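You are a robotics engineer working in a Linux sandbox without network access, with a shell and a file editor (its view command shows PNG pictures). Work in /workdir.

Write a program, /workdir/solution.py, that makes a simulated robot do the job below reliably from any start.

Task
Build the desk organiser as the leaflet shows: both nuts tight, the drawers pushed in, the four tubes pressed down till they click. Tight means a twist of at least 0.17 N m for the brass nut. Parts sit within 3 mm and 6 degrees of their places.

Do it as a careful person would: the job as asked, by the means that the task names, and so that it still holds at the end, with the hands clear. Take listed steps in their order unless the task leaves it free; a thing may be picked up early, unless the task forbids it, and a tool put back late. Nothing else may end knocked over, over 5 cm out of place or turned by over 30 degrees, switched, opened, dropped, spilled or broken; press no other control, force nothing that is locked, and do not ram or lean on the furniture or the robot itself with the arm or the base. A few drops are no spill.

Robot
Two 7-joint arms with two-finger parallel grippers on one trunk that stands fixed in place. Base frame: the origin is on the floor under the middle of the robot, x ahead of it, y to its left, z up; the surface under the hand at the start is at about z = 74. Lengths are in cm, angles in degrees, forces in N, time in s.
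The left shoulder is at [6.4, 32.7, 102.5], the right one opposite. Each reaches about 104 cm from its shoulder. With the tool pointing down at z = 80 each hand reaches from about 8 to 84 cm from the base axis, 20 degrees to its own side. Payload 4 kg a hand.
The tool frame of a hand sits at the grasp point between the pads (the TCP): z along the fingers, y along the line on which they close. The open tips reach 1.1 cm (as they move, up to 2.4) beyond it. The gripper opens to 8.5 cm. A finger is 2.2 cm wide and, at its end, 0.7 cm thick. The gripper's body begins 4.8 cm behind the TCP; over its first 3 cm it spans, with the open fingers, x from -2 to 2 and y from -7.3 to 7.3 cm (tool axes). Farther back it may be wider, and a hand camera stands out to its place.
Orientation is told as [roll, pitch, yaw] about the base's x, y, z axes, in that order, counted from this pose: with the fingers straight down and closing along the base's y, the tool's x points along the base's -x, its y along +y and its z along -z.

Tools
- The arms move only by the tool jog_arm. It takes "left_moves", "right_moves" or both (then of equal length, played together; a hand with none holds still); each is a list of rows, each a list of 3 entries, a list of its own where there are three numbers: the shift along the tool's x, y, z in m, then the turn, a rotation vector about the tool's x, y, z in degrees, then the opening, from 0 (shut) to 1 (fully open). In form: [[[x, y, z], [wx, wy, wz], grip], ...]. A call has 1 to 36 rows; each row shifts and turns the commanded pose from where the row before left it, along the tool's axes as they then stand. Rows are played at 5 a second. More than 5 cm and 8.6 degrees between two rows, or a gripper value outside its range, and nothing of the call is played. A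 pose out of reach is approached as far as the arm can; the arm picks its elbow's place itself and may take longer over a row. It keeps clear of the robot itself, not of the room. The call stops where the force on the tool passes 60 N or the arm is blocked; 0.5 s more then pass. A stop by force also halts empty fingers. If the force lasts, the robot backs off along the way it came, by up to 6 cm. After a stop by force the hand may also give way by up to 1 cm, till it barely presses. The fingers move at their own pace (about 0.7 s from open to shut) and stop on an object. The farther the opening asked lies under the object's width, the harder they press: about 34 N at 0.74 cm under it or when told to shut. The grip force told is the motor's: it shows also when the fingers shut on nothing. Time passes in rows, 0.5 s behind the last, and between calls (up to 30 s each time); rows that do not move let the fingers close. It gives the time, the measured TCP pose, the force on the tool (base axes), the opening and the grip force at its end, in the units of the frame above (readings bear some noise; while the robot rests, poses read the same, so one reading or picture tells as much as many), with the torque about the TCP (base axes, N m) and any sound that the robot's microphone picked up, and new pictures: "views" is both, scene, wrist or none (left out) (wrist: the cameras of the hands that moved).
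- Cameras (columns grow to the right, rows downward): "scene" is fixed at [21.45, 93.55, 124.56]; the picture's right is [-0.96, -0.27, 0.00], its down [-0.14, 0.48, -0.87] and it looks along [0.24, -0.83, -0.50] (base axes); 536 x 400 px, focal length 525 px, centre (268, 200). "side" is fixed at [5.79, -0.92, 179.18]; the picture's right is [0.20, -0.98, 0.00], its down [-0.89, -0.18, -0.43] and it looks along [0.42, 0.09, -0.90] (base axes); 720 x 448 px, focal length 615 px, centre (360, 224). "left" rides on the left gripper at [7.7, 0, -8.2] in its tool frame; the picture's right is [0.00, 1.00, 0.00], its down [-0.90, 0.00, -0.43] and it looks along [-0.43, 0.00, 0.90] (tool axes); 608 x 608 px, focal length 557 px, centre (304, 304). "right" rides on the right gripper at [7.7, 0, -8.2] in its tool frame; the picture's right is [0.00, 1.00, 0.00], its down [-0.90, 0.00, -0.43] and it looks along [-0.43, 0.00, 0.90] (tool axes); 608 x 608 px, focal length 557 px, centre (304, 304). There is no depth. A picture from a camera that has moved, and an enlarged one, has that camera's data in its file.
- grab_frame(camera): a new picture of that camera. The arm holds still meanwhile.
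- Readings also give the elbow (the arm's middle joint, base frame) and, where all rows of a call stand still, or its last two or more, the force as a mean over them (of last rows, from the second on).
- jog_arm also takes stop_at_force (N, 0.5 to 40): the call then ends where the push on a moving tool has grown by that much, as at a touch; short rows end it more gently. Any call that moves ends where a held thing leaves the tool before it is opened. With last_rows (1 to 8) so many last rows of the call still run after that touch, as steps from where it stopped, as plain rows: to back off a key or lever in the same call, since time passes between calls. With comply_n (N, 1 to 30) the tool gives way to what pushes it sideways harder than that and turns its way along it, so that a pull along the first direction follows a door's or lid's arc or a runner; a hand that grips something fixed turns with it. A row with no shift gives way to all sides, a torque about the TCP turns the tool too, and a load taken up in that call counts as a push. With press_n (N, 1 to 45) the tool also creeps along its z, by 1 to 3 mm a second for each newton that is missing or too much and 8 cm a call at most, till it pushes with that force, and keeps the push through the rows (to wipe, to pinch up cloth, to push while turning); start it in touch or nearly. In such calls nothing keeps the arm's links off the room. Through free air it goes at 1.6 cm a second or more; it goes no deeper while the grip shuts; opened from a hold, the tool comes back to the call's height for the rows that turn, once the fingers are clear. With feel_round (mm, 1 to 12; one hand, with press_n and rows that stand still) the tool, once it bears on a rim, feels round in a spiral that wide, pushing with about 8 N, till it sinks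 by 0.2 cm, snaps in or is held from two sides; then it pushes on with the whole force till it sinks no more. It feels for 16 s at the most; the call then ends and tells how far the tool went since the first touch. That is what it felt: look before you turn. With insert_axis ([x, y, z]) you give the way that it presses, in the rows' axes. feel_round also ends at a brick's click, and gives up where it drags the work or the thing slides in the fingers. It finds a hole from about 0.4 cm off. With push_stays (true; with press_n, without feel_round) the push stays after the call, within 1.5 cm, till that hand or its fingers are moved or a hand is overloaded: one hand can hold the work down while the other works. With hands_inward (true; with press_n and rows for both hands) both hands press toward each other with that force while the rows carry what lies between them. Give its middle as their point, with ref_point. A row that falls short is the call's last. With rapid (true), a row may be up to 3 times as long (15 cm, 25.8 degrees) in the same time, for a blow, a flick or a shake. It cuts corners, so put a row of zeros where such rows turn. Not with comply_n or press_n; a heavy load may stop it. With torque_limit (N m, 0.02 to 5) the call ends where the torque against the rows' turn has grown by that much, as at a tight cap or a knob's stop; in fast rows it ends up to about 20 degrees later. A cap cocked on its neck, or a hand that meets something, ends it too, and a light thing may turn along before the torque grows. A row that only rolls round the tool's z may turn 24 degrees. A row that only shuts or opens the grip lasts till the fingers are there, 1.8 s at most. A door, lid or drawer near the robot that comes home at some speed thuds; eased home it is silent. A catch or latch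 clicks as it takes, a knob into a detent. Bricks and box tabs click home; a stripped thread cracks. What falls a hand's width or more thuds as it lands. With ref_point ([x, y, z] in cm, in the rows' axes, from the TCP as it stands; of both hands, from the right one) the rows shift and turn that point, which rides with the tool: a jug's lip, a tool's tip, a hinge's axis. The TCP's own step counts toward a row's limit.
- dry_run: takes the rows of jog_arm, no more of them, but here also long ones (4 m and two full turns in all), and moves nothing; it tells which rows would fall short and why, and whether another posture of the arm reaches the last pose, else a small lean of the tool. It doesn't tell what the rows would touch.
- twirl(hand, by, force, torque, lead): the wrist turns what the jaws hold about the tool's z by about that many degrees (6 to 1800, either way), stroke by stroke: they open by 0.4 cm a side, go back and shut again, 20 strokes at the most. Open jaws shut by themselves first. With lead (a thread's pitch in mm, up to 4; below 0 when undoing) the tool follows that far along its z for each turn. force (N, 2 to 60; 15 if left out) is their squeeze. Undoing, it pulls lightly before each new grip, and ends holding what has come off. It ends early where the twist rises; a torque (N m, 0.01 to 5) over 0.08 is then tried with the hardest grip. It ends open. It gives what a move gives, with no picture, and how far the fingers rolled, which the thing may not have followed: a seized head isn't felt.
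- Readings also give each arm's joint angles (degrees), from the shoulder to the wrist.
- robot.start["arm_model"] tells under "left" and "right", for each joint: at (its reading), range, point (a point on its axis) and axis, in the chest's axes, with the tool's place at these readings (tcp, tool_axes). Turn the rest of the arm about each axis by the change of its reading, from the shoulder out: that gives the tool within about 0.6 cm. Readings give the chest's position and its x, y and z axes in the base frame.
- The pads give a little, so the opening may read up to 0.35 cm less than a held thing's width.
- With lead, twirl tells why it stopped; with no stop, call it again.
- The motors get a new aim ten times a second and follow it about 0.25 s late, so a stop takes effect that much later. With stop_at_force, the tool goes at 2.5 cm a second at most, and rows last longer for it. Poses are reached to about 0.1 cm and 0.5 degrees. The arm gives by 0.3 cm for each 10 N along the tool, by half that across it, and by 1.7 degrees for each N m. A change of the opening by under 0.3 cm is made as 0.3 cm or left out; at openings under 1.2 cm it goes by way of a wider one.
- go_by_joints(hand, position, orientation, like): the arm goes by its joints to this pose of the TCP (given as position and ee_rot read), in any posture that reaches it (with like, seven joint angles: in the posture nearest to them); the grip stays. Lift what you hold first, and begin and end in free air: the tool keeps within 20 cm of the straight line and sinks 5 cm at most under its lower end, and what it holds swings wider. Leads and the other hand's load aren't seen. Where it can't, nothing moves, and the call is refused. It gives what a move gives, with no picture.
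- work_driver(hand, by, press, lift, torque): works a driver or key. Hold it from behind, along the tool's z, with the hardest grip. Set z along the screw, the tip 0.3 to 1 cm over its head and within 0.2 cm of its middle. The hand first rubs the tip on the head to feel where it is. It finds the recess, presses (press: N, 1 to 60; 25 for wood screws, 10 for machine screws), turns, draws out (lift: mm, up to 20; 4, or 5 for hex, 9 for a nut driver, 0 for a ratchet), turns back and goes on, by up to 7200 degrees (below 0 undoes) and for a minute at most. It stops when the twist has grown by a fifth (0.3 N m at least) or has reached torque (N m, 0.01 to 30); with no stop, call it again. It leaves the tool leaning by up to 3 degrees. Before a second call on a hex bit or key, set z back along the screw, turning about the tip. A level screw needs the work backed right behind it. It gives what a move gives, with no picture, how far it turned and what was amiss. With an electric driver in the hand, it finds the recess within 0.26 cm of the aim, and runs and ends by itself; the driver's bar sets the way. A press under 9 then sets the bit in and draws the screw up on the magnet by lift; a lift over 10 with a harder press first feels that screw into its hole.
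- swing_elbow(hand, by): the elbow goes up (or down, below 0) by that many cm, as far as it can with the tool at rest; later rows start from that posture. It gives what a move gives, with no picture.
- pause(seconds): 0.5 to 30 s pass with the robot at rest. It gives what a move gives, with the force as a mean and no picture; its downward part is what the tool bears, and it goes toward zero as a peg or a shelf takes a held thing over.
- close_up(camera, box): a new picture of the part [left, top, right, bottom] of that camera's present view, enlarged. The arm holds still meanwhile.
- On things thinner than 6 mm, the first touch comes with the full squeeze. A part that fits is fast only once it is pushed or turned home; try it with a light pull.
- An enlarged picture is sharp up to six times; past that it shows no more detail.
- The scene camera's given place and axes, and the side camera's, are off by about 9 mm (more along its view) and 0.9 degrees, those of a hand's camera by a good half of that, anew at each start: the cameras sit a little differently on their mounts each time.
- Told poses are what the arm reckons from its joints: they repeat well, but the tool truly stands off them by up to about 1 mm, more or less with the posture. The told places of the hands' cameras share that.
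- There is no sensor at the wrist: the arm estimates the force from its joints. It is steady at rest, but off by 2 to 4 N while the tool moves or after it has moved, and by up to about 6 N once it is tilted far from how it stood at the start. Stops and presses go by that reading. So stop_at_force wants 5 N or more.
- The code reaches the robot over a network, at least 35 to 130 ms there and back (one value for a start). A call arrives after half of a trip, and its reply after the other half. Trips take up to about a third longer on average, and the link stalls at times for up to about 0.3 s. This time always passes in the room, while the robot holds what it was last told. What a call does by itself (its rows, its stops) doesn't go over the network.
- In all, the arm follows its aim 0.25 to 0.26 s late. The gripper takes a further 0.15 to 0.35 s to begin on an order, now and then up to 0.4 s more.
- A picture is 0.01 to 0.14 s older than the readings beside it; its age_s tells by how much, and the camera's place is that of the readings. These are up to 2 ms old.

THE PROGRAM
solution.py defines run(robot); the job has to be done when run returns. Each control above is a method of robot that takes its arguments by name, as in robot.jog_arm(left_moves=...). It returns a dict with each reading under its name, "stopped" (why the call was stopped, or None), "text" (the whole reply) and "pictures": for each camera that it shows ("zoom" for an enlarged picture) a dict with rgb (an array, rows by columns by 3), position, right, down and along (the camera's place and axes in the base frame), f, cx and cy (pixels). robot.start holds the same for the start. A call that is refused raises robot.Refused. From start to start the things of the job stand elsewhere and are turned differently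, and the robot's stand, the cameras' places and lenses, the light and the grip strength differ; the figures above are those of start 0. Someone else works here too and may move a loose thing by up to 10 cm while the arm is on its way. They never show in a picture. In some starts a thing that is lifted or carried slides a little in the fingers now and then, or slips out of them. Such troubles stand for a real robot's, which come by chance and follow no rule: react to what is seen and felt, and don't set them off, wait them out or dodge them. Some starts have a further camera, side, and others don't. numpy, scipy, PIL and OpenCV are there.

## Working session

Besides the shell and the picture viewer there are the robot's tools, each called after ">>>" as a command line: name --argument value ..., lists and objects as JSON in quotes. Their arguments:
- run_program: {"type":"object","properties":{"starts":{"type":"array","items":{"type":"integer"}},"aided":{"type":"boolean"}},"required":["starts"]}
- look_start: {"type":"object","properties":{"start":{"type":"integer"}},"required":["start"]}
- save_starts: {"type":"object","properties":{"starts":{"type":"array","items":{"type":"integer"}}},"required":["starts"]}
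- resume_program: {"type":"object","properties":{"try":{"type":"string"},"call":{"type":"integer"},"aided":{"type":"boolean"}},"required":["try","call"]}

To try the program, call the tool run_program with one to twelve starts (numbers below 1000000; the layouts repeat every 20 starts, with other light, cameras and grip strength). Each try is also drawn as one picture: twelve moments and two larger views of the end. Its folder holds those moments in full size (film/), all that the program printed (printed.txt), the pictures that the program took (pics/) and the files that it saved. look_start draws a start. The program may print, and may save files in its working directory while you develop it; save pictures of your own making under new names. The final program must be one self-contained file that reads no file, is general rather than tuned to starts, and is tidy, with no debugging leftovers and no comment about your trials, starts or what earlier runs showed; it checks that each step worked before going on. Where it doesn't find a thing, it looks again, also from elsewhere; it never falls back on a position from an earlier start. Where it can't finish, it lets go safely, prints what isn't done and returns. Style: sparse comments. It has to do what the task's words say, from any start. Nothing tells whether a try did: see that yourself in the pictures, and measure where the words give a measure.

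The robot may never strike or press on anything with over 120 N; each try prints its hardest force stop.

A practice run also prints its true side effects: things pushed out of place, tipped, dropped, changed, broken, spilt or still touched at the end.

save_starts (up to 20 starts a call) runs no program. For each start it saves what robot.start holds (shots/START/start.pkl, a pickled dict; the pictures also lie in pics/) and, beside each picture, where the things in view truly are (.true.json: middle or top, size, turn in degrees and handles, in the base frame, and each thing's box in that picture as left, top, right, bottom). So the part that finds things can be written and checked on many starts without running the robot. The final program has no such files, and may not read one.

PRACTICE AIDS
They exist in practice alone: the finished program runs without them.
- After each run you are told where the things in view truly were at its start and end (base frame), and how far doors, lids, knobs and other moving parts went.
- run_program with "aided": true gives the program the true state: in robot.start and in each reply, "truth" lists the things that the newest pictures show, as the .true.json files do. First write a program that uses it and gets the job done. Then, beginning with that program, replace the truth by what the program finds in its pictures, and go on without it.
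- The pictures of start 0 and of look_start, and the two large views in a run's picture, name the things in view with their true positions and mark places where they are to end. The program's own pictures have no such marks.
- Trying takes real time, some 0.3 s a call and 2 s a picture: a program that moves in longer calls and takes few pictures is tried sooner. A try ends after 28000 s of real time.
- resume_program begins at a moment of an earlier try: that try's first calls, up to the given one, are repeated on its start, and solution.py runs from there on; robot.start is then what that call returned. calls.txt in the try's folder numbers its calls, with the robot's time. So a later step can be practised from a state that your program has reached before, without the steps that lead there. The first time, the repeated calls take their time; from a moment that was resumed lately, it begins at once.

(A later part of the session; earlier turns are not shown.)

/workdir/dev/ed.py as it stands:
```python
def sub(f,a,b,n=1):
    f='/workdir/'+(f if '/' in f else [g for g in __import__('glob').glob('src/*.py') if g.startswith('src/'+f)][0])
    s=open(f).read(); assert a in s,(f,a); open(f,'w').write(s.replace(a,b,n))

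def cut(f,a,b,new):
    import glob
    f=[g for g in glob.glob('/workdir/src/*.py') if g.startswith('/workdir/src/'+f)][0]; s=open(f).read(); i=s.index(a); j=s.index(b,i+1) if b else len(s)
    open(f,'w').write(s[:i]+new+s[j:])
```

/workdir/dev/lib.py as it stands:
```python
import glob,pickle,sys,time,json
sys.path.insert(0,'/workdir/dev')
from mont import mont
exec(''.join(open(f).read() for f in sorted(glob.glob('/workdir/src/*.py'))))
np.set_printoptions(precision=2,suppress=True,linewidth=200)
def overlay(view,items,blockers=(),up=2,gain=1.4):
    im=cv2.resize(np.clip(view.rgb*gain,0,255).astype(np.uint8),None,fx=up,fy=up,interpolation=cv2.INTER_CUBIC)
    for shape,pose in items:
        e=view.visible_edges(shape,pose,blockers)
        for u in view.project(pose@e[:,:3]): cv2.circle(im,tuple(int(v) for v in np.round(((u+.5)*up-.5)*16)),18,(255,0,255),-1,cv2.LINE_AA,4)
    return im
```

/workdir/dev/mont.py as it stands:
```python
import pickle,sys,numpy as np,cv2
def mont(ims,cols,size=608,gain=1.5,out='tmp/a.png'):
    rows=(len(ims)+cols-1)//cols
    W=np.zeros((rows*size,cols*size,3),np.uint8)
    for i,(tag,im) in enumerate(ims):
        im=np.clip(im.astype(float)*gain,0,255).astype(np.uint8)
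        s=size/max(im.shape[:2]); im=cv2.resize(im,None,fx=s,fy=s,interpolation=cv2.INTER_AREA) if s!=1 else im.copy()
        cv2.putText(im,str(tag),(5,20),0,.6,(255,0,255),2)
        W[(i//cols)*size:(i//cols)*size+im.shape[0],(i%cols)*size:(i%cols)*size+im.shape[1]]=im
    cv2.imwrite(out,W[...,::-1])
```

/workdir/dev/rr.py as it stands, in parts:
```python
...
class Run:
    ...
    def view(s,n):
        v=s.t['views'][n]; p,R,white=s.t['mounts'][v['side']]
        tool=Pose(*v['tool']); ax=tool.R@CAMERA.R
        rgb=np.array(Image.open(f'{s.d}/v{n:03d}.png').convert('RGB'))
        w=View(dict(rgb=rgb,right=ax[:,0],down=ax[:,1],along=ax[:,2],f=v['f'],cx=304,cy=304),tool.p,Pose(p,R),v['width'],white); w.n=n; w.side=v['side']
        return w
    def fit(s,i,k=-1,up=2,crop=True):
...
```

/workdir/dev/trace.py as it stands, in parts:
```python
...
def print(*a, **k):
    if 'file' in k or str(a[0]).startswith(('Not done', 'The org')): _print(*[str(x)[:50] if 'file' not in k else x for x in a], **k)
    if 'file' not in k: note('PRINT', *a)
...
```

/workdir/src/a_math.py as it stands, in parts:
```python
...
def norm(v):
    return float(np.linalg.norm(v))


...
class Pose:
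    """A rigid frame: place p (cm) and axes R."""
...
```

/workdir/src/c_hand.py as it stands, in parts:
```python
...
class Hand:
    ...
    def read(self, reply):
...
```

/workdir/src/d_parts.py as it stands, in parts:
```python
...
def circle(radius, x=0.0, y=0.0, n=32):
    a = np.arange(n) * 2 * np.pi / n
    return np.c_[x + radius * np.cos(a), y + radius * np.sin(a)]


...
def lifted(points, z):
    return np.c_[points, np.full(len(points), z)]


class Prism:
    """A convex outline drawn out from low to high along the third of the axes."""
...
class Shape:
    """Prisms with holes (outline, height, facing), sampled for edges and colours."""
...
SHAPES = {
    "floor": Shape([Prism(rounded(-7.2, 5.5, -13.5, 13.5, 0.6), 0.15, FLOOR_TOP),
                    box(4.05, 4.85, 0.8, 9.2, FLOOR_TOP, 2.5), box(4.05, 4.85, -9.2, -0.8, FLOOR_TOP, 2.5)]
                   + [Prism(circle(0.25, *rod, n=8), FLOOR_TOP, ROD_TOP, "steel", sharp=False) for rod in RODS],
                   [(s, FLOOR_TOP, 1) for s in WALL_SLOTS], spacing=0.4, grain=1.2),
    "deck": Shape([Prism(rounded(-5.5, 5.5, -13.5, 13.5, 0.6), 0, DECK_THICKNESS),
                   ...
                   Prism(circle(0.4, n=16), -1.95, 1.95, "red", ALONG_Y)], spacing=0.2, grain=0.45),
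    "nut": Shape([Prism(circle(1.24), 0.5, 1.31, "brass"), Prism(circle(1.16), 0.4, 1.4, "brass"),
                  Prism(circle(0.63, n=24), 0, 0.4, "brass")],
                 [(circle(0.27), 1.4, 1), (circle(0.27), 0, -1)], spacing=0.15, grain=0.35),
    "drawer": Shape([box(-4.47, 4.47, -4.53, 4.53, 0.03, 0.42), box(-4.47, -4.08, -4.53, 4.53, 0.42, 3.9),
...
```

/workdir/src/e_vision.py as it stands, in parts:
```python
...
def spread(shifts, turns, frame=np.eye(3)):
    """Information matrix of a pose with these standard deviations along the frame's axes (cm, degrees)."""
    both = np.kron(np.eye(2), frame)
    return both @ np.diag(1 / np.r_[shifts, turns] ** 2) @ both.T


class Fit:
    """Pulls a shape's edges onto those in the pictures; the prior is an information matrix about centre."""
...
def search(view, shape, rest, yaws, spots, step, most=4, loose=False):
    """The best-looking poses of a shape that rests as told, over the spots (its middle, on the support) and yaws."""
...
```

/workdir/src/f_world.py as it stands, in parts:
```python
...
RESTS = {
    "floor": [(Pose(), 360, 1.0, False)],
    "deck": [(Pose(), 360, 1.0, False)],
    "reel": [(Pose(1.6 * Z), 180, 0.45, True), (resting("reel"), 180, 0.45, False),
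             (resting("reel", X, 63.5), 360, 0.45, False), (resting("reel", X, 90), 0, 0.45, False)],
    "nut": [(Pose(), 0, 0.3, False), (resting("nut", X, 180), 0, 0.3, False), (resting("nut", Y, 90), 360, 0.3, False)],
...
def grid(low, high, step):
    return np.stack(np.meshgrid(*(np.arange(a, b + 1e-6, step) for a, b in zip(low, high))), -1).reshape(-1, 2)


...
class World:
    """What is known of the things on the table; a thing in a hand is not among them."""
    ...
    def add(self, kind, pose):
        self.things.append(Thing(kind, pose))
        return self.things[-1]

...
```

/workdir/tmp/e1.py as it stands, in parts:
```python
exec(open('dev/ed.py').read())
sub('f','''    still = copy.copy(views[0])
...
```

```bash
cd /workdir && cat dev/rr.py && cat src/e_vision.py
```

```text
# load a run: R=load('runs/006_start0'); R.view(n)
exec(open('/workdir/dev/lib.py').read())
from PIL import Image
class Run:
    def __init__(s,d):
        if not d.startswith('runs'): d=sorted(glob.glob(f'/workdir/runs/{d}*'))[0]
        s.d=d; s.t=pickle.load(open(d+'/trace.pkl','rb'))
    def view(s,n):
        v=s.t['views'][n]; p,R,white=s.t['mounts'][v['side']]
        tool=Pose(*v['tool']); ax=tool.R@CAMERA.R
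        rgb=np.array(Image.open(f'{s.d}/v{n:03d}.png').convert('RGB'))
        w=View(dict(rgb=rgb,right=ax[:,0],down=ax[:,1],along=ax[:,2],f=v['f'],cx=304,cy=304),tool.p,Pose(p,R),v['width'],white); w.n=n; w.side=v['side']
        return w
    def fit(s,i,k=-1,up=2,crop=True):
        f=s.t['fits'][i]; v=s.view(f['views'][k]); v.camera=Pose(*f['cams'][k]); pose=Pose(*f['pose'])
        shape=SHAPES.get(f['kind'])
        if shape is None:
            ms=[(k,SHAPES[k],Pose(p,R)) for k,p,R in f['members']]; pl=("floor", "wall", "deck", "cheek", "divider")
            shape=Assembly([m[1:] for m in ms if m[0] in pl],[m[1:] for m in ms if m[0] not in pl]); shape.corners=shape.edges[:,:3]
        im=overlay(v,[(shape,pose)],[(SHAPES.get(k) or gripper(k),Pose(p,R),m) for k,p,R,m in f['blockers']],up)
        if crop:
            u=v.project(pose@shape.corners)*up; a=np.clip(u.min(0)-30,0,608*up).astype(int); b=np.clip(u.max(0)+30,0,608*up).astype(int)
            if (b-a).min()>10: im=im[a[1]:b[1],a[0]:b[0]]
        return (f"{i} {f['tag']} {f['kind']} q{f['q']:.2f}",im)


# Each paint is a stretch in (log red/green, log green/blue) with the table as white, and a width.
PAINTS = {
    "table": ((-0.01, -0.02), (0.04, 0.07), 0.04), "wood": ((0.10, 0.18), (0.26, 0.48), 0.03),
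    "board": ((0.21, 0.18), (0.33, 0.38), 0.025), "tape": ((0.25, 0.58), (0.34, 0.9), 0.05),
    "brass": ((0.14, 0.7), (0.38, 1.25), 0.13), "yellow": ((0.22, 0.85), (0.26, 1.9), 0.08),
    "red": ((0.65, 0.2), (1.2, 0.15), 0.15), "pink": ((0.42, -0.05), (0.72, -0.2), 0.1),
    "blue": ((0.0, -0.26), (-0.6, -0.75), 0.13), "teal": ((-0.2, 0.12), (-1.0, 0.0), 0.1),
    "green": ((-0.2, 0.45), (-0.7, 1.0), 0.16),
}
TONES = np.float32([[0.35, 0.5, 0.15], [1.2, -1.2, 0], [0.35, 0.35, -0.7]])
DIRECTIONS = 8


def white_of(pictures):
    pixels = np.vstack([cv2.resize(np.float32(rgb), None, fx=0.25, fy=0.25, interpolation=cv2.INTER_AREA).reshape(-1, 3)
                        for rgb in pictures]) + 1
    grey = pixels[(pixels.max(1) < 1.3 * pixels.min(1)) & (pixels.max(1) < 252)]
    if len(grey) < 200:
        return vec(135, 132, 120)
    return np.median(grey[grey[:, 1] >= np.percentile(grey[:, 1], 60)], axis=0)


class View:
    """A picture from a hand camera, with the tool pose at which it was taken."""

    def __init__(self, picture, tcp, mount, opening, white=None):
        axes = Rotation.from_matrix(np.array([picture["right"], picture["down"], picture["along"]]).T).as_matrix()
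        self.tool = Pose(tcp, axes @ CAMERA.R.T)
        self.camera = self.tool @ mount
        self.f, self.centre = picture["f"], vec(picture["cx"], picture["cy"]) - 0.5
        self.rgb, self.fingers = np.asarray(picture["rgb"]), gripper(opening)
        self.white = white_of([self.rgb]) if white is None else white
        self.size = vec(*self.rgb.shape[1::-1])
        self.smooth = cv2.GaussianBlur(np.float32(self.rgb), (0, 0), 0.8) + 12
        self.paints = {}

    def project(self, points):
        q = (points - self.camera.p) @ self.camera.R
        return q[..., :2] / np.maximum(q[..., 2:], 0.5) * self.f + self.centre

    def on_level(self, pixels, z):
        pixels = np.atleast_2d(pixels)
        rays = lifted((pixels - self.centre) / self.f, 1) @ self.camera.R.T
        return self.camera.p + rays * ((z - self.camera.p[2]) / np.minimum(rays[:, 2:], -0.05))

    def inside(self, pixels, border=3):
        return ((pixels > border) & (pixels < self.size - 1 - border)).all(-1)

    def scale(self, point):
        return self.f / max(norm(point - self.camera.p), 1.0)

    def blind(self):
        """The fingers and the picture's border."""
        mask = np.ones(self.rgb.shape[:2], np.uint8)
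        mask[2:-2, 2:-2] = 0
        for prism in self.fingers.prisms[5:]:
            cv2.fillConvexPoly(mask, cv2.convexHull(np.int32(self.project(self.tool @ prism.corners))), 1)
        return cv2.dilate(mask, np.ones((5, 5), np.uint8)) > 0

    def chroma(self):
        logs = np.log(cv2.GaussianBlur(np.float32(self.rgb), (0, 0), 1.1) / np.float32(self.white) + 0.06)
        return logs[..., :2] - logs[..., 1:]

    def paint(self, name):
        """How well each pixel matches the paint, from 0 to 1."""
        if name not in self.paints:
            a, b, width = map(np.float32, PAINTS[name])
            d = self.chroma - a
            d -= np.clip(d @ (b - a) / ((b - a) @ (b - a)), 0, 1)[..., None] * (b - a)
            match = 1 / (1 + ((d * d).sum(2) / (1.7 * width) ** 2) ** 3)
            if name == "brass":
                glare = (self.smooth[..., 1] > 1.55 * self.white[1]) & (self.chroma[..., 1] > 0.08) & (self.chroma[..., 0] < 0.1)
                match = np.maximum(match, np.float32(0.8) * glare)
            self.paints[name] = np.where(self.blind, np.float32(0.5), match)
        return self.paints[name]

    def edge_gaps(self):
        """For each direction, the distance from each pixel to the next edge that runs across it."""
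        tones = cv2.transform(np.log(self.smooth), TONES)
        dx, dy = (cv2.Sobel(tones, -1, *d, scale=0.125) for d in ((1, 0), (0, 1)))
        xx, yy, xy = (dx * dx).sum(2), (dy * dy).sum(2), (dx * dy).sum(2)
        way = 0.5 * np.arctan2(2 * xy, xx - yy)
        size = np.sqrt(np.hypot(2 * xy, xx - yy))
        low = max(0.018, 2.5 * float(np.median(size)))
        edges = cv2.Canny(*(np.int16(1000 * size * f(way)) for f in (np.cos, np.sin)), 1000 * low, 1800 * low, L2gradient=True)
        edges = (edges > 0) & ~self.blind
        return np.array([cv2.distanceTransform(np.uint8(~(edges & (abs(wrap(way / np.pi * DIRECTIONS - k, DIRECTIONS)) < 0.95))),
                                               cv2.DIST_L2, 3) for k in range(DIRECTIONS)])

    def cells(self, pixels):
        column, row = np.moveaxis(np.clip(pixels + 0.5, 0, self.size - 1).astype(int), -1, 0)
        return row, column

    def unhidden(self, points, blockers):
        """Which points are in the picture and not behind the fingers or the (shape, pose, margin) blockers."""
        seen = self.inside(self.project(points))
        for shape, pose, margin in [(self.fingers, self.tool, 0.06), *blockers]:
            eye, local = pose.inv @ self.camera.p, pose.inv @ points
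            if not seen.any():
                break
            if np.linalg.norm(np.cross(unit(local[seen] - eye), shape.middle - eye), axis=1).min() > shape.radius + 0.3:
                continue
            for prism in shape.prisms:
                if prism.distance(eye[None])[0] > 1.5:
                    seen[seen] = ~prism.hides(eye, local[seen], margin)
        return seen

    def visible_edges(self, shape, pose, blockers):
        e = shape.edges
        e = e[facing(e, unit(pose.inv @ self.camera.p - e[:, :3]))]
        return e[self.unhidden(pose @ e[:, :3], [*itself(shape, pose), *blockers])]

    def colour_match(self, shape, pose, blockers):
        """The paint of each visible point of the shape's faces, and how well the picture matches it."""
        s = shape.skin
        keep = ((unit(pose.inv @ self.camera.p - s[:, :3]) * s[:, 3:]).sum(1) > 0.25) & (shape.paints != "steel")
        keep[keep] = self.unhidden(pose @ s[keep, :3], [*itself(shape, pose), *blockers])
        return shape.paints[keep], self.match(shape.paints[keep], pose @ s[keep, :3])

    def match(self, paints, points):
        row, column = self.cells(self.project(points))
        match = np.zeros(row.shape)
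        for name in np.unique(paints):
            match[..., paints == name] = self.paint(name)[row[..., paints == name], column[..., paints == name]]
        return match

    def across(self, edges, pose):
        """Pixels of the edge points and the picture's directions across them (for a hole's rim: inward)."""
        points = pose @ edges[:, :3]
        pixels = self.project(points)
        along = unit(self.project(points + 0.01 * edges[:, 3:6] @ pose.R.T) - pixels)
        normals = np.c_[-along[:, 1], along[:, 0]]
        flip = ((self.project(points + 0.01 * edges[:, 6:9] @ pose.R.T) - pixels) * normals).sum(1) < 0
        return pixels, np.where(flip[:, None], -normals, normals)

    def find_edges(self, edges, pose, reach):
        """Looks across each edge point for the picture's edge: its pixel, the direction across it, and a weight."""
        pixels, normals = self.across(edges, pose)
        ticks = np.arange(-np.ceil(reach) - 2.5, np.ceil(reach) + 2.6, 0.5)
        along = np.c_[normals[:, 1], -normals[:, 0]]
        profile = 0
        for side in (-1.5, 0, 1.5):
            at = np.float32(pixels[:, None] + normals[:, None] * ticks[:, None] + side * along[:, None])
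            profile += cv2.remap(self.smooth, at[..., 0], at[..., 1], cv2.INTER_CUBIC, borderMode=cv2.BORDER_REPLICATE) / 3
        rise, level, ticks = profile[:, 2:] - profile[:, :-2], profile[:, 1:-1], ticks[1:-1]
        slope = (rise / level) @ TONES.T
        strength = np.linalg.norm(slope, axis=2) * np.where((edges[:, 12:] == 2) & (slope[..., 0] > 0), 0.4, 1)
        here = strength[:, 3:-3]
        merit = np.where((here >= strength[:, 2:-4]) & (here > strength[:, 4:-2]) & (here > 0.012),
                         np.sqrt(np.minimum(here, 0.15)) * np.exp(-(ticks[3:-3] / reach) ** 2), 0)
        row, best = np.arange(len(edges)), merit.argmax(1) + 3
        weights = (merit.max(1) > 0) * np.clip(strength[row, best] / 0.05, 0, 1)
        # Relative contrast peaks on an edge's dark side; the plain contrast gives its true place.
        near = rise[row[:, None], best[:, None] + np.arange(-3, 4)] / level[row, best][:, None]
        plain = ((near @ TONES.T) * slope[row, best][:, None]).sum(2)
        peak = plain[:, 1:-1].argmax(1) + 1
        a, b, c = (plain[row, peak + k] for k in (-1, 0, 1))
        shift = ticks[best + peak - 3] + np.clip(0.25 * (a - c) / np.minimum(a - 2 * b + c, -1e-9), -0.3, 0.3)
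        return pixels + normals * shift[:, None], normals, weights


def itself(shape, pose):
    return [(member, pose @ place, -0.025) for member, place in shape.members]


def facing(edges, to_eye):
    a, b, kind = (to_eye * edges[:, 6:9]).sum(-1), (to_eye * edges[:, 9:12]).sum(-1), edges[:, 12]
    return (np.choose(kind.astype(int), (np.maximum(a, b) > 0, a * b < 0, b > 0.2, np.minimum(a, b) > 0))
            & (abs((to_eye * edges[:, 3:6]).sum(-1)) < 0.97))


def spread(shifts, turns, frame=np.eye(3)):
    """Information matrix of a pose with these standard deviations along the frame's axes (cm, degrees)."""
    both = np.kron(np.eye(2), frame)
    return both @ np.diag(1 / np.r_[shifts, turns] ** 2) @ both.T


class Fit:
    """Pulls a shape's edges onto those in the pictures; the prior is an information matrix about centre."""

    def __init__(self, shape, pose, views, prior, blockers=(), reach=0.4, centre=None):
        self.shape, self.views, self.blockers = shape, views, blockers
        centre = centre or pose
        for k, share in enumerate((1, 1, 0.6, 0.4, 0.25, 0.15, 0.1, 0.1)):
            if k in (0, 2, 5):
                seen = [(view, view.visible_edges(shape, pose, blockers)) for view in views]
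                seen = [(view, edges) for view, edges in seen if len(edges) > 3]
            found = []
            for view, edges in seen:
                pixels = max(2.0, share * reach * view.scale(pose @ shape.middle))
                found.append((view, edges[:, :3], pixels, *view.find_edges(edges, pose, pixels)))
            for _ in range(3):
                information, pull, support = prior.copy(), prior @ pose.offset(centre), [np.zeros(1)]
                for view, local, pixels, targets, normals, weights in found:
                    q = view.camera.inv @ (pose @ local)
                    miss = ((targets - view.project(pose @ local)) * normals).sum(1)
                    grad = view.f / q[:, 2:] * np.c_[normals, -(normals * q[:, :2]).sum(1) / q[:, 2]] @ view.camera.R.T @ pose.R
                    J = np.c_[grad, np.radians(np.cross(local, grad))]
                    w = weights / (1 + (miss / (0.3 * pixels)) ** 2) ** 2 / max(1.0, 0.3 * pixels) ** 2 / max(1.0, len(miss) / 40)
                    information += J.T @ (J * w[:, None])
                    pull += J.T @ (w * miss)
                    support.append(np.minimum(weights * 2, 1) * (abs(miss) < max(1.2, 0.035 * view.scale(pose @ shape.middle))))
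                pose = pose.nudged(np.linalg.solve(information, pull))
        support = np.concatenate(support)
        self.pose, self.information, self.support, self.count = pose, information, float(support.mean()), len(support)

    def colour(self):
        paints, match = map(np.concatenate, zip(*(v.colour_match(self.shape, self.pose, self.blockers) for v in self.views)))
        _, kind, counts = np.unique(paints, return_inverse=True, return_counts=True)
        weight = counts[kind] ** -0.5
        return float((match @ weight + 0.25) / (weight.sum() + 0.5))

    @property
    def quality(self):
        return self.support * min(1.0, self.colour / 0.9) * self.count / (self.count + 4)


def some(rows, n):
    return np.random.default_rng(0).permutation(len(rows))[:n]


def colour_merit(view, shape, rows, R, p):
    """For many poses (R, p) at once: how well the faces' colours match."""
    skin, paints = shape.skin[rows], shape.paints[rows]
    eye = np.einsum("nji,nj->ni", R, view.camera.p - p)
    weight = np.clip(unit(eye) @ skin[:, 3:].T, 0, 0.5) + 1e-4
    match = view.match(paints, skin[:, :3] @ R.transpose(0, 2, 1) + p[:, None])
    return (match * weight).sum(1) / weight.sum(1)


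def edge_merit(view, shape, rows, R, p, slack):
    """For many poses at once: the share of the edges that have a picture's edge within the slack."""
    edges = shape.edges[rows]
    eye = np.einsum("nji,nj->ni", R, view.camera.p - p)
    n, m = np.nonzero(facing(edges, unit(eye[:, None] - edges[:, :3])))
    points = np.einsum("kij,kj->ki", R[n], edges[m, :3]) + p[n]
    pixels = view.project(points)
    along = view.project(points + 0.01 * np.einsum("kij,kj->ki", R[n], edges[m, 3:6])) - pixels
    way = np.round(np.arctan2(along[:, 0], -along[:, 1]) / np.pi * DIRECTIONS).astype(int) % DIRECTIONS
    row, column = view.cells(pixels)
    reach = np.maximum(slack * view.f / np.linalg.norm(eye, axis=1), 1.5)[n]
    match = np.where(view.blind[row, column], 0.35, 1 / (1 + (view.edge_gaps[way, row, column] / reach) ** 2))
    return np.bincount(n, match, len(p)) / (np.bincount(n, minlength=len(p)) + 1)


def search(view, shape, rest, yaws, spots, step, most=4, loose=False):
    """The best-looking poses of a shape that rests as told, over the spots (its middle, on the support) and yaws."""
    rest = rest.shifted(-(rest @ shape.middle) * (1, 1, 0))
    spots = spots[view.inside(view.project(spots + rest @ shape.middle), 0)]
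    skin = np.flatnonzero(((rest @ shape.skin[:, :3])[:, 2] > 0.05) & (shape.skin[:, 3:] @ rest.R[2] > -0.5)
                          & (shape.paints != "steel"))
    edges = np.flatnonzero((rest @ shape.edges[:, :3])[:, 2] > -0.05)
    skin, edges = skin[some(skin, 90)], edges[some(edges, 260)]
    present = np.max([view.paint(name) * ~view.blind for name in np.unique(shape.paints[skin])], axis=0)
    size = 2 * int(min(0.4 * shape.radius, 2.0) * view.scale(view.on_level(view.centre, 76)[0])) + 1
    spots = spots[cv2.blur(present, (size, size))[view.cells(view.project(spots + rest @ shape.middle))] > 0.12]
    if not len(spots):
        return []

    def poses(states):
        R = Rotation.from_euler("xyz", states[:, 3:], degrees=True).as_matrix()
        return R @ rest.R, states[:, :3] + R @ rest.p

    def best(states, n, faces, rims=0, slack=0.0):
        merit = []
        for part in np.array_split(states, len(states) // 3000 + 1):
            R, p = poses(part)
            merit.append(np.minimum(colour_merit(view, shape, skin[:faces], R, p), 0.9)
                         * (edge_merit(view, shape, edges[:rims], R, p, slack) if rims else 1))
        merit = np.concatenate(merit)
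        order = np.argsort(-merit)[:n]
        order = order[merit[order] > 0.55 * merit.max()]
        return states[order], merit[order]

    states = np.array([np.c_[spots, np.zeros((len(spots), 2)), np.full(len(spots), yaw)] for yaw in yaws]).reshape(-1, 6)
    states, _ = best(states, 30000, 20)
    states, _ = best(states, 2500, 20, 50, step)
    states, _ = best(states, 600, 60, 260, 0.7 * step)
    seeds = []
    for state in states:
        if len(seeds) < 3 * most and all(norm(state[:2] - s[:2]) > 2 * step or abs(wrap(state[5] - s[5])) > 30 for s in seeds):
            seeds.append(state)
    rng = np.random.default_rng(0)
    swing = np.degrees(1 / shape.radius)
    scatter = step * vec(1, 1, loose, loose * swing, loose * swing, swing * (len(yaws) > 1))
    found = []
    for state in seeds:
        for share in (0.7, 0.5, 0.35, 0.2) * (1 + loose):
            (state,), (merit,) = best(np.vstack([state, state + share * scatter * rng.normal(size=(40, 6))]),
                                      1, 60, 260, share * step)
        R, p = poses(state[None])
        found.append((merit, Pose(p[0], R[0])))
    return sorted(found, key=lambda f: -f[0])[:2 * most]


def best_of(view, shape, pose, R, p, steps, blockers, slack, most=4):
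    """Those of the poses (R, p) near a pose whose edges match best, and whose steps from it differ by more than one."""
    rows = np.flatnonzero(view.unhidden(pose @ shape.edges[:, :3], [*itself(shape, pose), *blockers]))
    merit = edge_merit(view, shape, rows[some(rows, 200)], R, p, slack)
    best = []
    for i in np.argsort(-merit)[:300]:
        if len(best) < most and all(norm(steps[i] - steps[k]) > 1 for k in best):
            best.append(i)
    return [Pose(p[i], R[i]) for i in best]


def slides(view, shape, pose, point, tool, blockers):
    """The best-looking poses of a held shape that has slid down between the pads, or turned there about the point."""
    steps = np.array([s for s in itertools.product(np.arange(-0.9, 1, 0.15), np.arange(0, 1.9, 0.15), np.arange(-24, 25, 3))
                      if abs(s[0]) < 0.2 + 0.6 * s[1]])
    R = Rotation.from_rotvec(np.outer(steps[:, 2], tool.R[:, 1]), degrees=True).as_matrix() @ pose.R
    p = pose @ point + steps[:, :2] @ tool.R[:, ::2].T - R @ point
    return best_of(view, shape, pose, R, p, steps / (0.35, 0.35, 7), blockers, 0.1)


def shoves(view, shape, pose, blockers):
    """The best-looking poses of a shape that has been pushed a little way over the table."""
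    point = view.on_level(view.centre, pose.p[2] + 4)[0]
    steps = np.array(list(itertools.product(np.arange(-1.4, 1.5, 0.2), np.arange(-1.4, 1.5, 0.2), np.arange(-7.5, 8, 1.5))))
    R = Rotation.from_rotvec(np.outer(steps[:, 2], Z), degrees=True).as_matrix()
    p = point + lifted(steps[:, :2], 0) + R @ (pose.p - point)
    return best_of(view, shape, pose, R @ pose.R, p, steps / (0.5, 0.5, 3.5), blockers, 0.12)
```

```bash
cd /workdir && cat > tmp/t1.py <<'EOF'
exec(open('dev/rr.py').read())
R=Run('017_start126'); R2=Run('017_start142'); R3=Run('017_start141')
ims=[R.fit(60,up=4),R.fit(65,up=4),R.fit(66,up=4),R.fit(67,up=4),R.fit(70,up=4),R.fit(72,up=4),R2.fit(58,up=4),R2.fit(59,up=4)]
mont(ims,4,380)
EOF
python tmp/t1.py; cat dev/lib.py | head -60
```

```text
import glob,pickle,sys,time,json
sys.path.insert(0,'/workdir/dev')
from mont import mont
exec(''.join(open(f).read() for f in sorted(glob.glob('/workdir/src/*.py'))))
np.set_printoptions(precision=2,suppress=True,linewidth=200)
def overlay(view,items,blockers=(),up=2,gain=1.4):
    im=cv2.resize(np.clip(view.rgb*gain,0,255).astype(np.uint8),None,fx=up,fy=up,interpolation=cv2.INTER_CUBIC)
    for shape,pose in items:
        e=view.visible_edges(shape,pose,blockers)
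        for u in view.project(pose@e[:,:3]): cv2.circle(im,tuple(int(v) for v in np.round(((u+.5)*up-.5)*16)),18,(255,0,255),-1,cv2.LINE_AA,4)
    return im
```

View /workdir/tmp/a.png

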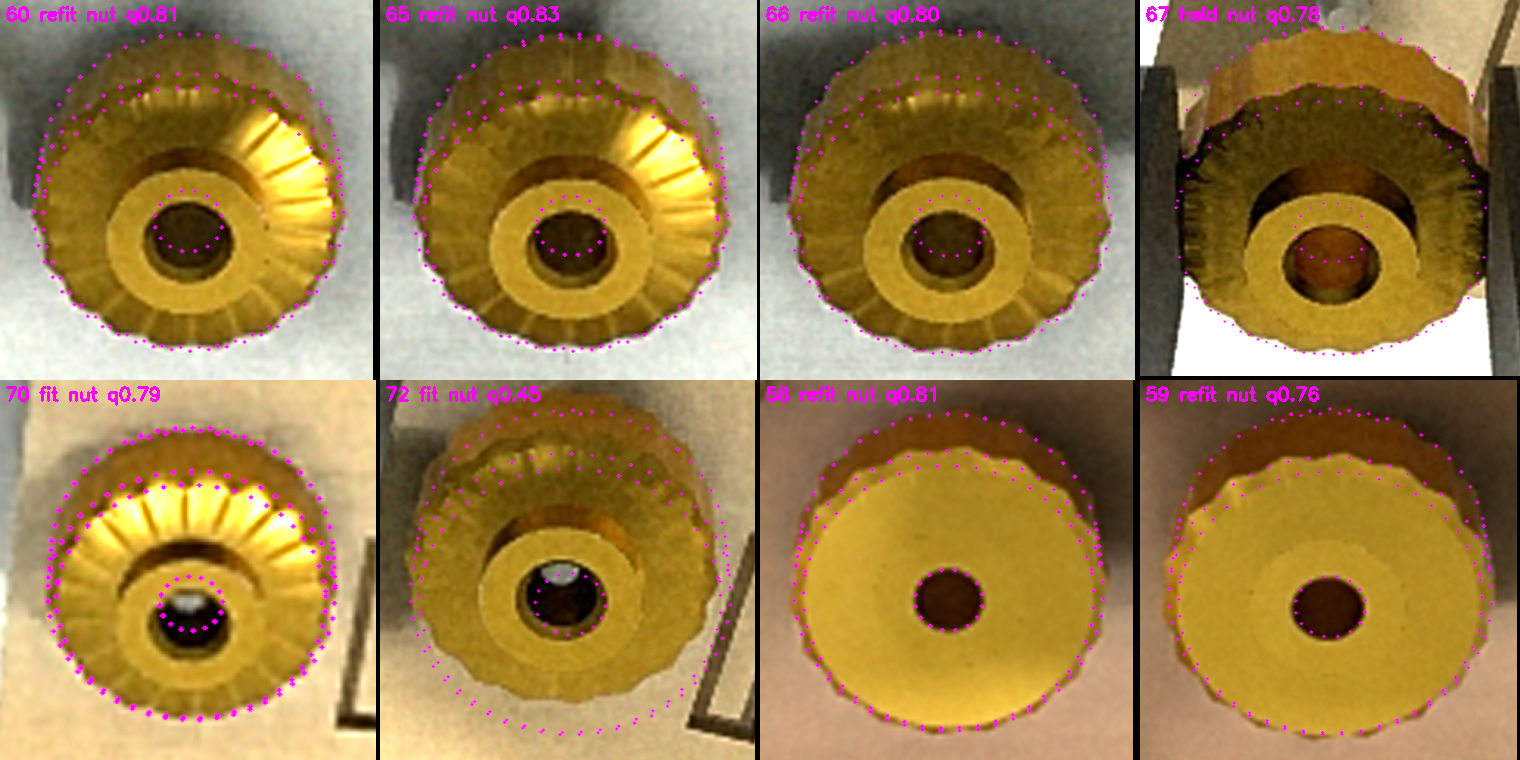

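```bash
cd /workdir && python - <<'EOF'
exec(open('dev/ed.py').read())
sub('d', "[(circle(0.27), 1.4, 1), (circle(0.27), 0, -1)]", "[(circle(0.27), 1.4, 1), (circle(0.37), 0, -1)]")
EOF
cat > tmp/t1.py <<'EOF'
exec(open('dev/rr.py').read())
import os
for d in sorted(glob.glob('runs/01[5-7]_start*')):
    R=Run(d); seen=set()
    for i,f in enumerate(R.t['fits']):
        if f['kind']=='nut' and f['tag'] in('refit','find') and tuple(f['views']) not in seen:
            pose=Pose(*f['pose'])
            if 20<pose.tilt<160: continue
            if f['tag']=='refit': seen.add(tuple(f['views']))
            vs=[R.view(n) for n in f['views']]
            for v,c in zip(vs,f['cams']): v.camera=Pose(*c)
            mid=pose@SHAPES['nut'].middle
            lev=min((74.0,75.3,80.4),key=lambda z:abs(z+0.7-mid[2]))
            w=World(); w.table=lev
            out=[]
            for rest,*_ in RESTS['nut'][:2]:
                best=None
                for dz in (0,):
                    cands=[p for v in vs[-1:] for _,p in search(v,SHAPES['nut'],rest,[0],lifted(grid(mid[:2]-0.9,mid[:2]+0.9,0.3),lev),0.3,1)]
                    fs=[w.fit('nut',p,vs,reach=0.25,slack=0.15) for p in cands[:2]]
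                    best=max(fs,key=lambda f:f.support) if fs else None
                out.append(best.support if best else 0)
            print(d[5:],i,f['tag'],f['views'],'t%.0f'%pose.tilt,'dist %.0f'%norm(vs[-1].camera.p-mid),'up %.2f flip %.2f'%tuple(out),'FLIP' if out[1]>out[0] else '', '%.2f'%abs(out[0]-out[1]))
EOF
python tmp/t1.py > tmp/t1.txt; grep -c . tmp/t1.txt; awk '{print $NF, $0}' tmp/t1.txt | sort -n | head -40; grep FLIP tmp/t1.txt | cut -d' ' -f1 | sort | uniq -c
```

```text
107
0.00 015_start101 15 find [5, 6, 11, 12] t0 dist 85 up 0.00 flip 0.00  0.00
0.00 015_start101 16 find [5, 6, 11, 12] t0 dist 95 up 0.00 flip 0.00  0.00
0.00 015_start102 15 find [5, 6, 11, 12] t0 dist 82 up 0.00 flip 0.00  0.00
0.00 015_start102 16 find [5, 6, 11, 12] t0 dist 89 up 0.00 flip 0.00  0.00
0.00 015_start103 15 find [5, 6, 11, 12] t0 dist 89 up 0.00 flip 0.00  0.00
0.00 015_start103 16 find [5, 6, 11, 12] t0 dist 85 up 0.00 flip 0.00  0.00
0.00 015_start104 15 find [5, 6, 11, 12] t0 dist 85 up 0.00 flip 0.00  0.00
0.00 015_start104 16 find [5, 6, 11, 12] t180 dist 91 up 0.00 flip 0.00  0.00
0.00 016_start106 15 find [5, 6, 11, 12] t0 dist 92 up 0.00 flip 0.00  0.00
0.00 016_start117 15 find [5, 6, 11, 12] t180 dist 98 up 0.00 flip 0.00  0.00
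0.00 016_start117 16 find [5, 6, 11, 12] t0 dist 90 up 0.00 flip 0.00  0.00
0.00 016_start123 15 find [5, 6, 11, 12] t0 dist 85 up 0.00 flip 0.00  0.00
0.00 016_start123 16 find [5, 6, 11, 12] t0 dist 89 up 0.00 flip 0.00  0.00
0.00 016_start124 15 find [5, 6, 11, 12] t0 dist 84 up 0.00 flip 0.00  0.00
0.00 016_start124 16 find [5, 6, 11, 12] t0 dist 90 up 0.00 flip 0.00  0.00
0.00 017_start105 15 find [5, 6, 11, 12] t0 dist 90 up 0.00 flip 0.00  0.00
0.00 017_start105 16 find [5, 6, 11, 12] t0 dist 93 up 0.00 flip 0.00  0.00
0.00 017_start107 15 find [5, 6, 11, 12] t0 dist 82 up 0.00 flip 0.00  0.00
0.00 017_start107 16 find [5, 6, 11, 12] t0 dist 86 up 0.00 flip 0.00  0.00
0.00 017_start126 16 find [5, 6, 11, 12] t0 dist 93 up 0.00 flip 0.00  0.00
0.00 017_start126 61 refit [41, 42] t0 dist 16 up 0.00 flip 0.00  0.00
0.00 017_start126 62 refit [42] t0 dist 16 up 0.00 flip 0.00  0.00
0.00 017_start126 84 refit [59] t0 dist 19 up 0.83 flip 0.84 FLIP 0.00
0.00 017_start126 98 find [68, 69] t8 dist 25 up 0.79 flip 0.79  0.00
0.00 017_start137 16 find [5, 6, 11, 12] t0 dist 89 up 0.00 flip 0.00  0.00
0.00 017_start141 15 find [5, 6, 11, 12] t0 dist 84 up 0.00 flip 0.00  0.00
0.00 017_start141 16 find [5, 6, 11, 12] t0 dist 94 up 0.00 flip 0.00  0.00
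0.00 017_start142 15 find [5, 6, 11, 12] t0 dist 83 up 0.00 flip 0.00  0.00
0.00 017_start142 16 find [5, 6, 11, 12] t0 dist 90 up 0.00 flip 0.00  0.00
0.01 017_start126 99 refit [70] t8 dist 19 up 0.86 flip 0.87 FLIP 0.01
0.02 017_start126 64 find [43, 44] t5 dist 32 up 0.80 flip 0.83 FLIP 0.02
0.03 016_start117 107 find [39, 40] t175 dist 29 up 0.68 flip 0.71 FLIP 0.03
0.03 017_start126 60 refit [41] t0 dist 19 up 0.83 flip 0.86 FLIP 0.03
0.04 017_start126 59 find [39, 40] t2 dist 32 up 0.84 flip 0.87 FLIP 0.04
0.05 017_start126 66 refit [45, 46] t0 dist 16 up 0.80 flip 0.85 FLIP 0.05
0.05 017_start126 73 find [50, 51] t3 dist 39 up 0.81 flip 0.86 FLIP 0.05
0.06 016_start117 130 refit [58, 59] t0 dist 16 up 0.70 flip 0.64  0.06
0.07 017_start126 65 refit [45] t0 dist 19 up 0.83 flip 0.90 FLIP 0.07
0.07 017_start126 76 find [53] t178 dist 16 up 0.74 flip 0.81 FLIP 0.07
0.08 017_start126 74 refit [52] t0 dist 19 up 0.81 flip 0.89 FLIP 0.08
     10 016_start117
     17 017_start126
```

```bash
cd /workdir && python - <<'EOF'
exec(open('dev/ed.py').read())
sub('d', """Prism(circle(1.16), 0.4, 1.4, "brass"),
                  Prism(circle(0.63, n=24), 0, 0.4, "brass")],""", """Prism(circle(1.16), 1.31, 1.4, "brass"),
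                  Prism(circle(0.9), 0.38, 0.5, "brass", sharp=False), Prism(circle(0.63, n=24), 0, 0.38, "brass")],""")
EOF
cat > tmp/t1.py <<'EOF'
exec(open('dev/rr.py').read())
import os
NECK=Shape([Prism(circle(0.63, n=24), 0, 0.38, "brass")],[(circle(0.37),0,-1)],spacing=0.1)
HOLE=Shape([Prism(circle(1.2), 1.0,1.4, "brass",sharp=False)],[(circle(0.27),1.4,1)],spacing=0.1)
for d in sorted(glob.glob('runs/01[5-7]_start*')):
    R=Run(d); seen=set()
    for i,f in enumerate(R.t['fits']):
        if f['kind']=='nut' and f['tag'] in('refit','find') and tuple(f['views']) not in seen:
            pose=Pose(*f['pose'])
            if 20<pose.tilt<160: continue
            if f['tag']=='refit': seen.add(tuple(f['views']))
            vs=[R.view(n) for n in f['views']]
            for v,c in zip(vs,f['cams']): v.camera=Pose(*c)
            vs=[v for v in vs if norm(v.camera.p-pose.p)<50]
            mid=pose@SHAPES['nut'].middle
            lev=min((74.0,75.3,80.4),key=lambda z:abs(z+0.7-mid[2]))
            w=World(); w.table=lev
            out=[];ex=[]
            for (rest,*_),sh in zip(RESTS['nut'][:2],(HOLE,NECK)):
                cands=[p for v in vs[-1:] for _,p in search(v,SHAPES['nut'],rest,[0],lifted(grid(mid[:2]-0.9,mid[:2]+0.9,0.3),lev),0.3,1)]
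                fs=[w.fit('nut',p,vs,reach=0.25,slack=0.15) for p in cands[:2]]
                best=max(fs,key=lambda f:f.support) if fs else None
                out.append(best.support if best else 0)
                ex.append(Fit(sh,best.pose,vs,spread((0.02,)*3,(0.1,)*3),reach=0.1).support if best else 0)
            if max(out): print(d[5:],i,f['tag'],f['views'],'t%.0f'%pose.tilt,'dist %.0f'%norm(vs[-1].camera.p-mid),'up %.2f flip %.2f'%tuple(out),'hole %.2f neck %.2f'%tuple(ex),'FLIP' if out[1]>out[0] else '', '%.2f'%(out[0]-out[1]))
EOF
python tmp/t1.py > tmp/t1.txt; grep -c . tmp/t1.txt; awk '{print $NF, $0}' tmp/t1.txt | sort -n | cut -d' ' -f2- | sed 's/_start/ /' | awk 'NR%2==0 || (NR>20 && NR<45)'
```

```text
105
016 117 121 refit [49, 50] t180 dist 17 up 0.54 flip 0.82 hole 0.41 neck 0.81 FLIP -0.28
016 117 115 refit [46] t180 dist 19 up 0.72 flip 0.94 hole 0.42 neck 0.98 FLIP -0.22
016 117 108 refit [41] t177 dist 18 up 0.75 flip 0.96 hole 0.51 neck 0.92 FLIP -0.21
017 126 75 refit [52, 53] t0 dist 16 up 0.69 flip 0.89 hole 0.43 neck 0.93 FLIP -0.20
016 117 112 find [42] t180 dist 15 up 0.72 flip 0.91 hole 0.64 neck 0.85 FLIP -0.19
017 126 103 refit [71] t7 dist 16 up 0.73 flip 0.91 hole 0.49 neck 0.99 FLIP -0.18
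016 117 15 find [5, 6, 11, 12] t180 dist 33 up 0.73 flip 0.89 hole 0.76 neck 0.92 FLIP -0.16
017 126 65 refit [45] t0 dist 19 up 0.83 flip 0.96 hole 0.47 neck 0.99 FLIP -0.13
017 126 74 refit [52] t0 dist 19 up 0.81 flip 0.93 hole 0.46 neck 0.92 FLIP -0.12
017 126 64 find [43, 44] t5 dist 32 up 0.79 flip 0.90 hole 0.41 neck 0.93 FLIP -0.11
017 126 86 find [60] t3 dist 16 up 0.79 flip 0.90 hole 0.48 neck 0.94 FLIP -0.11
017 126 59 find [39, 40] t2 dist 32 up 0.84 flip 0.94 hole 0.55 neck 0.98 FLIP -0.10
017 126 83 find [57, 58] t6 dist 39 up 0.79 flip 0.89 hole 0.35 neck 0.90 FLIP -0.10
017 126 84 refit [59] t0 dist 19 up 0.83 flip 0.93 hole 0.65 neck 0.92 FLIP -0.10
017 126 60 refit [41] t0 dist 19 up 0.83 flip 0.93 hole 0.33 neck 0.96 FLIP -0.09
017 126 99 refit [70] t8 dist 19 up 0.82 flip 0.91 hole 0.33 neck 0.98 FLIP -0.09
017 126 73 find [50, 51] t3 dist 39 up 0.81 flip 0.90 hole 0.33 neck 0.88 FLIP -0.08
016 117 107 find [39, 40] t175 dist 29 up 0.68 flip 0.75 hole 0.69 neck 0.74 FLIP -0.07
017 126 98 find [68, 69] t8 dist 25 up 0.79 flip 0.86 hole 0.59 neck 0.84 FLIP -0.07
016 117 130 refit [58, 59] t0 dist 16 up 0.72 flip 0.67 hole 0.75 neck 0.42  0.05
015 103 16 find [5, 6, 11, 12] t0 dist 35 up 0.55 flip 0.49 hole 0.60 neck 0.51  0.06
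015 103 15 find [5, 6, 11, 12] t0 dist 34 up 0.57 flip 0.48 hole 0.72 neck 0.52  0.09
015 102 61 refit [39, 40] t0 dist 15 up 0.74 flip 0.63 hole 0.67 neck 0.54  0.11
017 141 42 refit [29, 30] t1 dist 15 up 0.69 flip 0.58 hole 0.69 neck 0.60  0.11
017 107 53 refit [36] t0 dist 19 up 0.89 flip 0.75 hole 0.96 neck 0.71  0.14
015 104 16 find [5, 6, 11, 12] t180 dist 32 up 0.87 flip 0.71 hole 0.98 neck 0.50  0.17
017 107 15 find [5, 6, 11, 12] t0 dist 36 up 0.88 flip 0.71 hole 0.98 neck 0.57  0.17
017 137 16 find [5, 6, 11, 12] t0 dist 32 up 0.68 flip 0.50 hole 0.69 neck 0.47  0.17
015 104 42 refit [29, 30] t0 dist 15 up 0.88 flip 0.70 hole 0.98 neck 0.58  0.18
015 102 50 refit [33] t0 dist 18 up 0.92 flip 0.73 hole 0.96 neck 0.61  0.19
017 141 58 refit [35, 36] t0 dist 15 up 0.77 flip 0.58 hole 0.98 neck 0.62  0.19
016 124 16 find [5, 6, 11, 12] t0 dist 33 up 0.91 flip 0.72 hole 0.98 neck 0.50  0.20
017 107 54 refit [36, 37] t0 dist 16 up 0.87 flip 0.68 hole 0.98 neck 0.63  0.20
017 141 56 refit [35] t0 dist 18 up 0.79 flip 0.60 hole 0.96 neck 0.64  0.20
017 141 59 find [36] t1 dist 15 up 0.78 flip 0.56 hole 0.96 neck 0.57  0.22
015 104 41 refit [29] t0 dist 18 up 0.92 flip 0.69 hole 0.96 neck 0.59  0.23
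016 123 51 refit [35] t0 dist 18 up 0.92 flip 0.70 hole 0.96 neck 0.58  0.23
017 107 56 refit [39] t0 dist 19 up 0.83 flip 0.59 hole 0.96 neck 0.34  0.24
017 126 47 refit [29, 30] t0 dist 16 up 0.84 flip 0.60 hole 0.98 neck 0.50  0.24
016 123 52 refit [35, 36] t0 dist 15 up 0.92 flip 0.67 hole 0.98 neck 0.65  0.25
015 102 16 find [5, 6, 11, 12] t0 dist 32 up 0.86 flip 0.59 hole 0.98 neck 0.45  0.26
016 123 42 refit [29, 30] t0 dist 15 up 0.94 flip 0.68 hole 0.98 neck 0.58  0.26
017 107 44 refit [30, 31] t0 dist 16 up 0.87 flip 0.61 hole 0.94 neck 0.51  0.26
016 117 98 refit [33, 34] t0 dist 16 up 0.90 flip 0.63 hole 0.98 neck 0.39  0.27
016 124 52 refit [35, 36] t0 dist 16 up 0.94 flip 0.67 hole 0.98 neck 0.46  0.27
017 142 58 refit [36] t0 dist 19 up 0.87 flip 0.60 hole 0.96 neck 0.30  0.27
016 117 16 find [5, 6, 11, 12] t0 dist 32 up 0.81 flip 0.53 hole 0.96 neck 0.47  0.28
016 124 51 refit [35] t0 dist 19 up 0.96 flip 0.68 hole 0.96 neck 0.45  0.28
015 101 55 refit [38] t0 dist 19 up 0.81 flip 0.52 hole 0.96 neck 0.24  0.29
016 123 15 find [5, 6, 11, 12] t0 dist 34 up 0.85 flip 0.57 hole 0.98 neck 0.46  0.29
016 106 45 refit [30, 31] t0 dist 16 up 0.91 flip 0.61 hole 0.98 neck 0.46  0.30
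017 107 16 find [5, 6, 11, 12] t0 dist 34 up 0.87 flip 0.57 hole 0.98 neck 0.44  0.30
016 123 54 refit [38] t0 dist 19 up 0.83 flip 0.51 hole 0.96 neck 0.34  0.31
016 106 60 refit [41, 42] t0 dist 16 up 0.85 flip 0.52 hole 0.98 neck 0.43  0.32
016 124 15 find [5, 6, 11, 12] t0 dist 35 up 0.93 flip 0.60 hole 0.98 neck 0.29  0.32
017 142 16 find [5, 6, 11, 12] t0 dist 33 up 0.82 flip 0.49 hole 0.98 neck 0.45  0.32
016 117 97 refit [33] t0 dist 19 up 0.98 flip 0.65 hole 0.96 neck 0.41  0.33
017 142 49 refit [30, 31] t0 dist 16 up 0.85 flip 0.53 hole 0.98 neck 0.28  0.33
015 102 64 refit [42, 43] t0 dist 14 up 0.82 flip 0.48 hole 0.98 neck 0.36  0.34
015 101 15 find [5, 6, 11, 12] t0 dist 34 up 0.84 flip 0.49 hole 0.98 neck 0.32  0.35
015 101 56 refit [38, 39] t0 dist 16 up 0.81 flip 0.45 hole 0.98 neck 0.24  0.35
017 105 15 find [5, 6, 11, 12] t0 dist 33 up 0.87 flip 0.51 hole 0.98 neck 0.44  0.36
017 107 57 refit [39, 40] t0 dist 16 up 0.84 flip 0.48 hole 0.98 neck 0.38  0.37
015 101 42 refit [29, 30] t0 dist 16 up 0.96 flip 0.57 hole 0.98 neck 0.28  0.39
```

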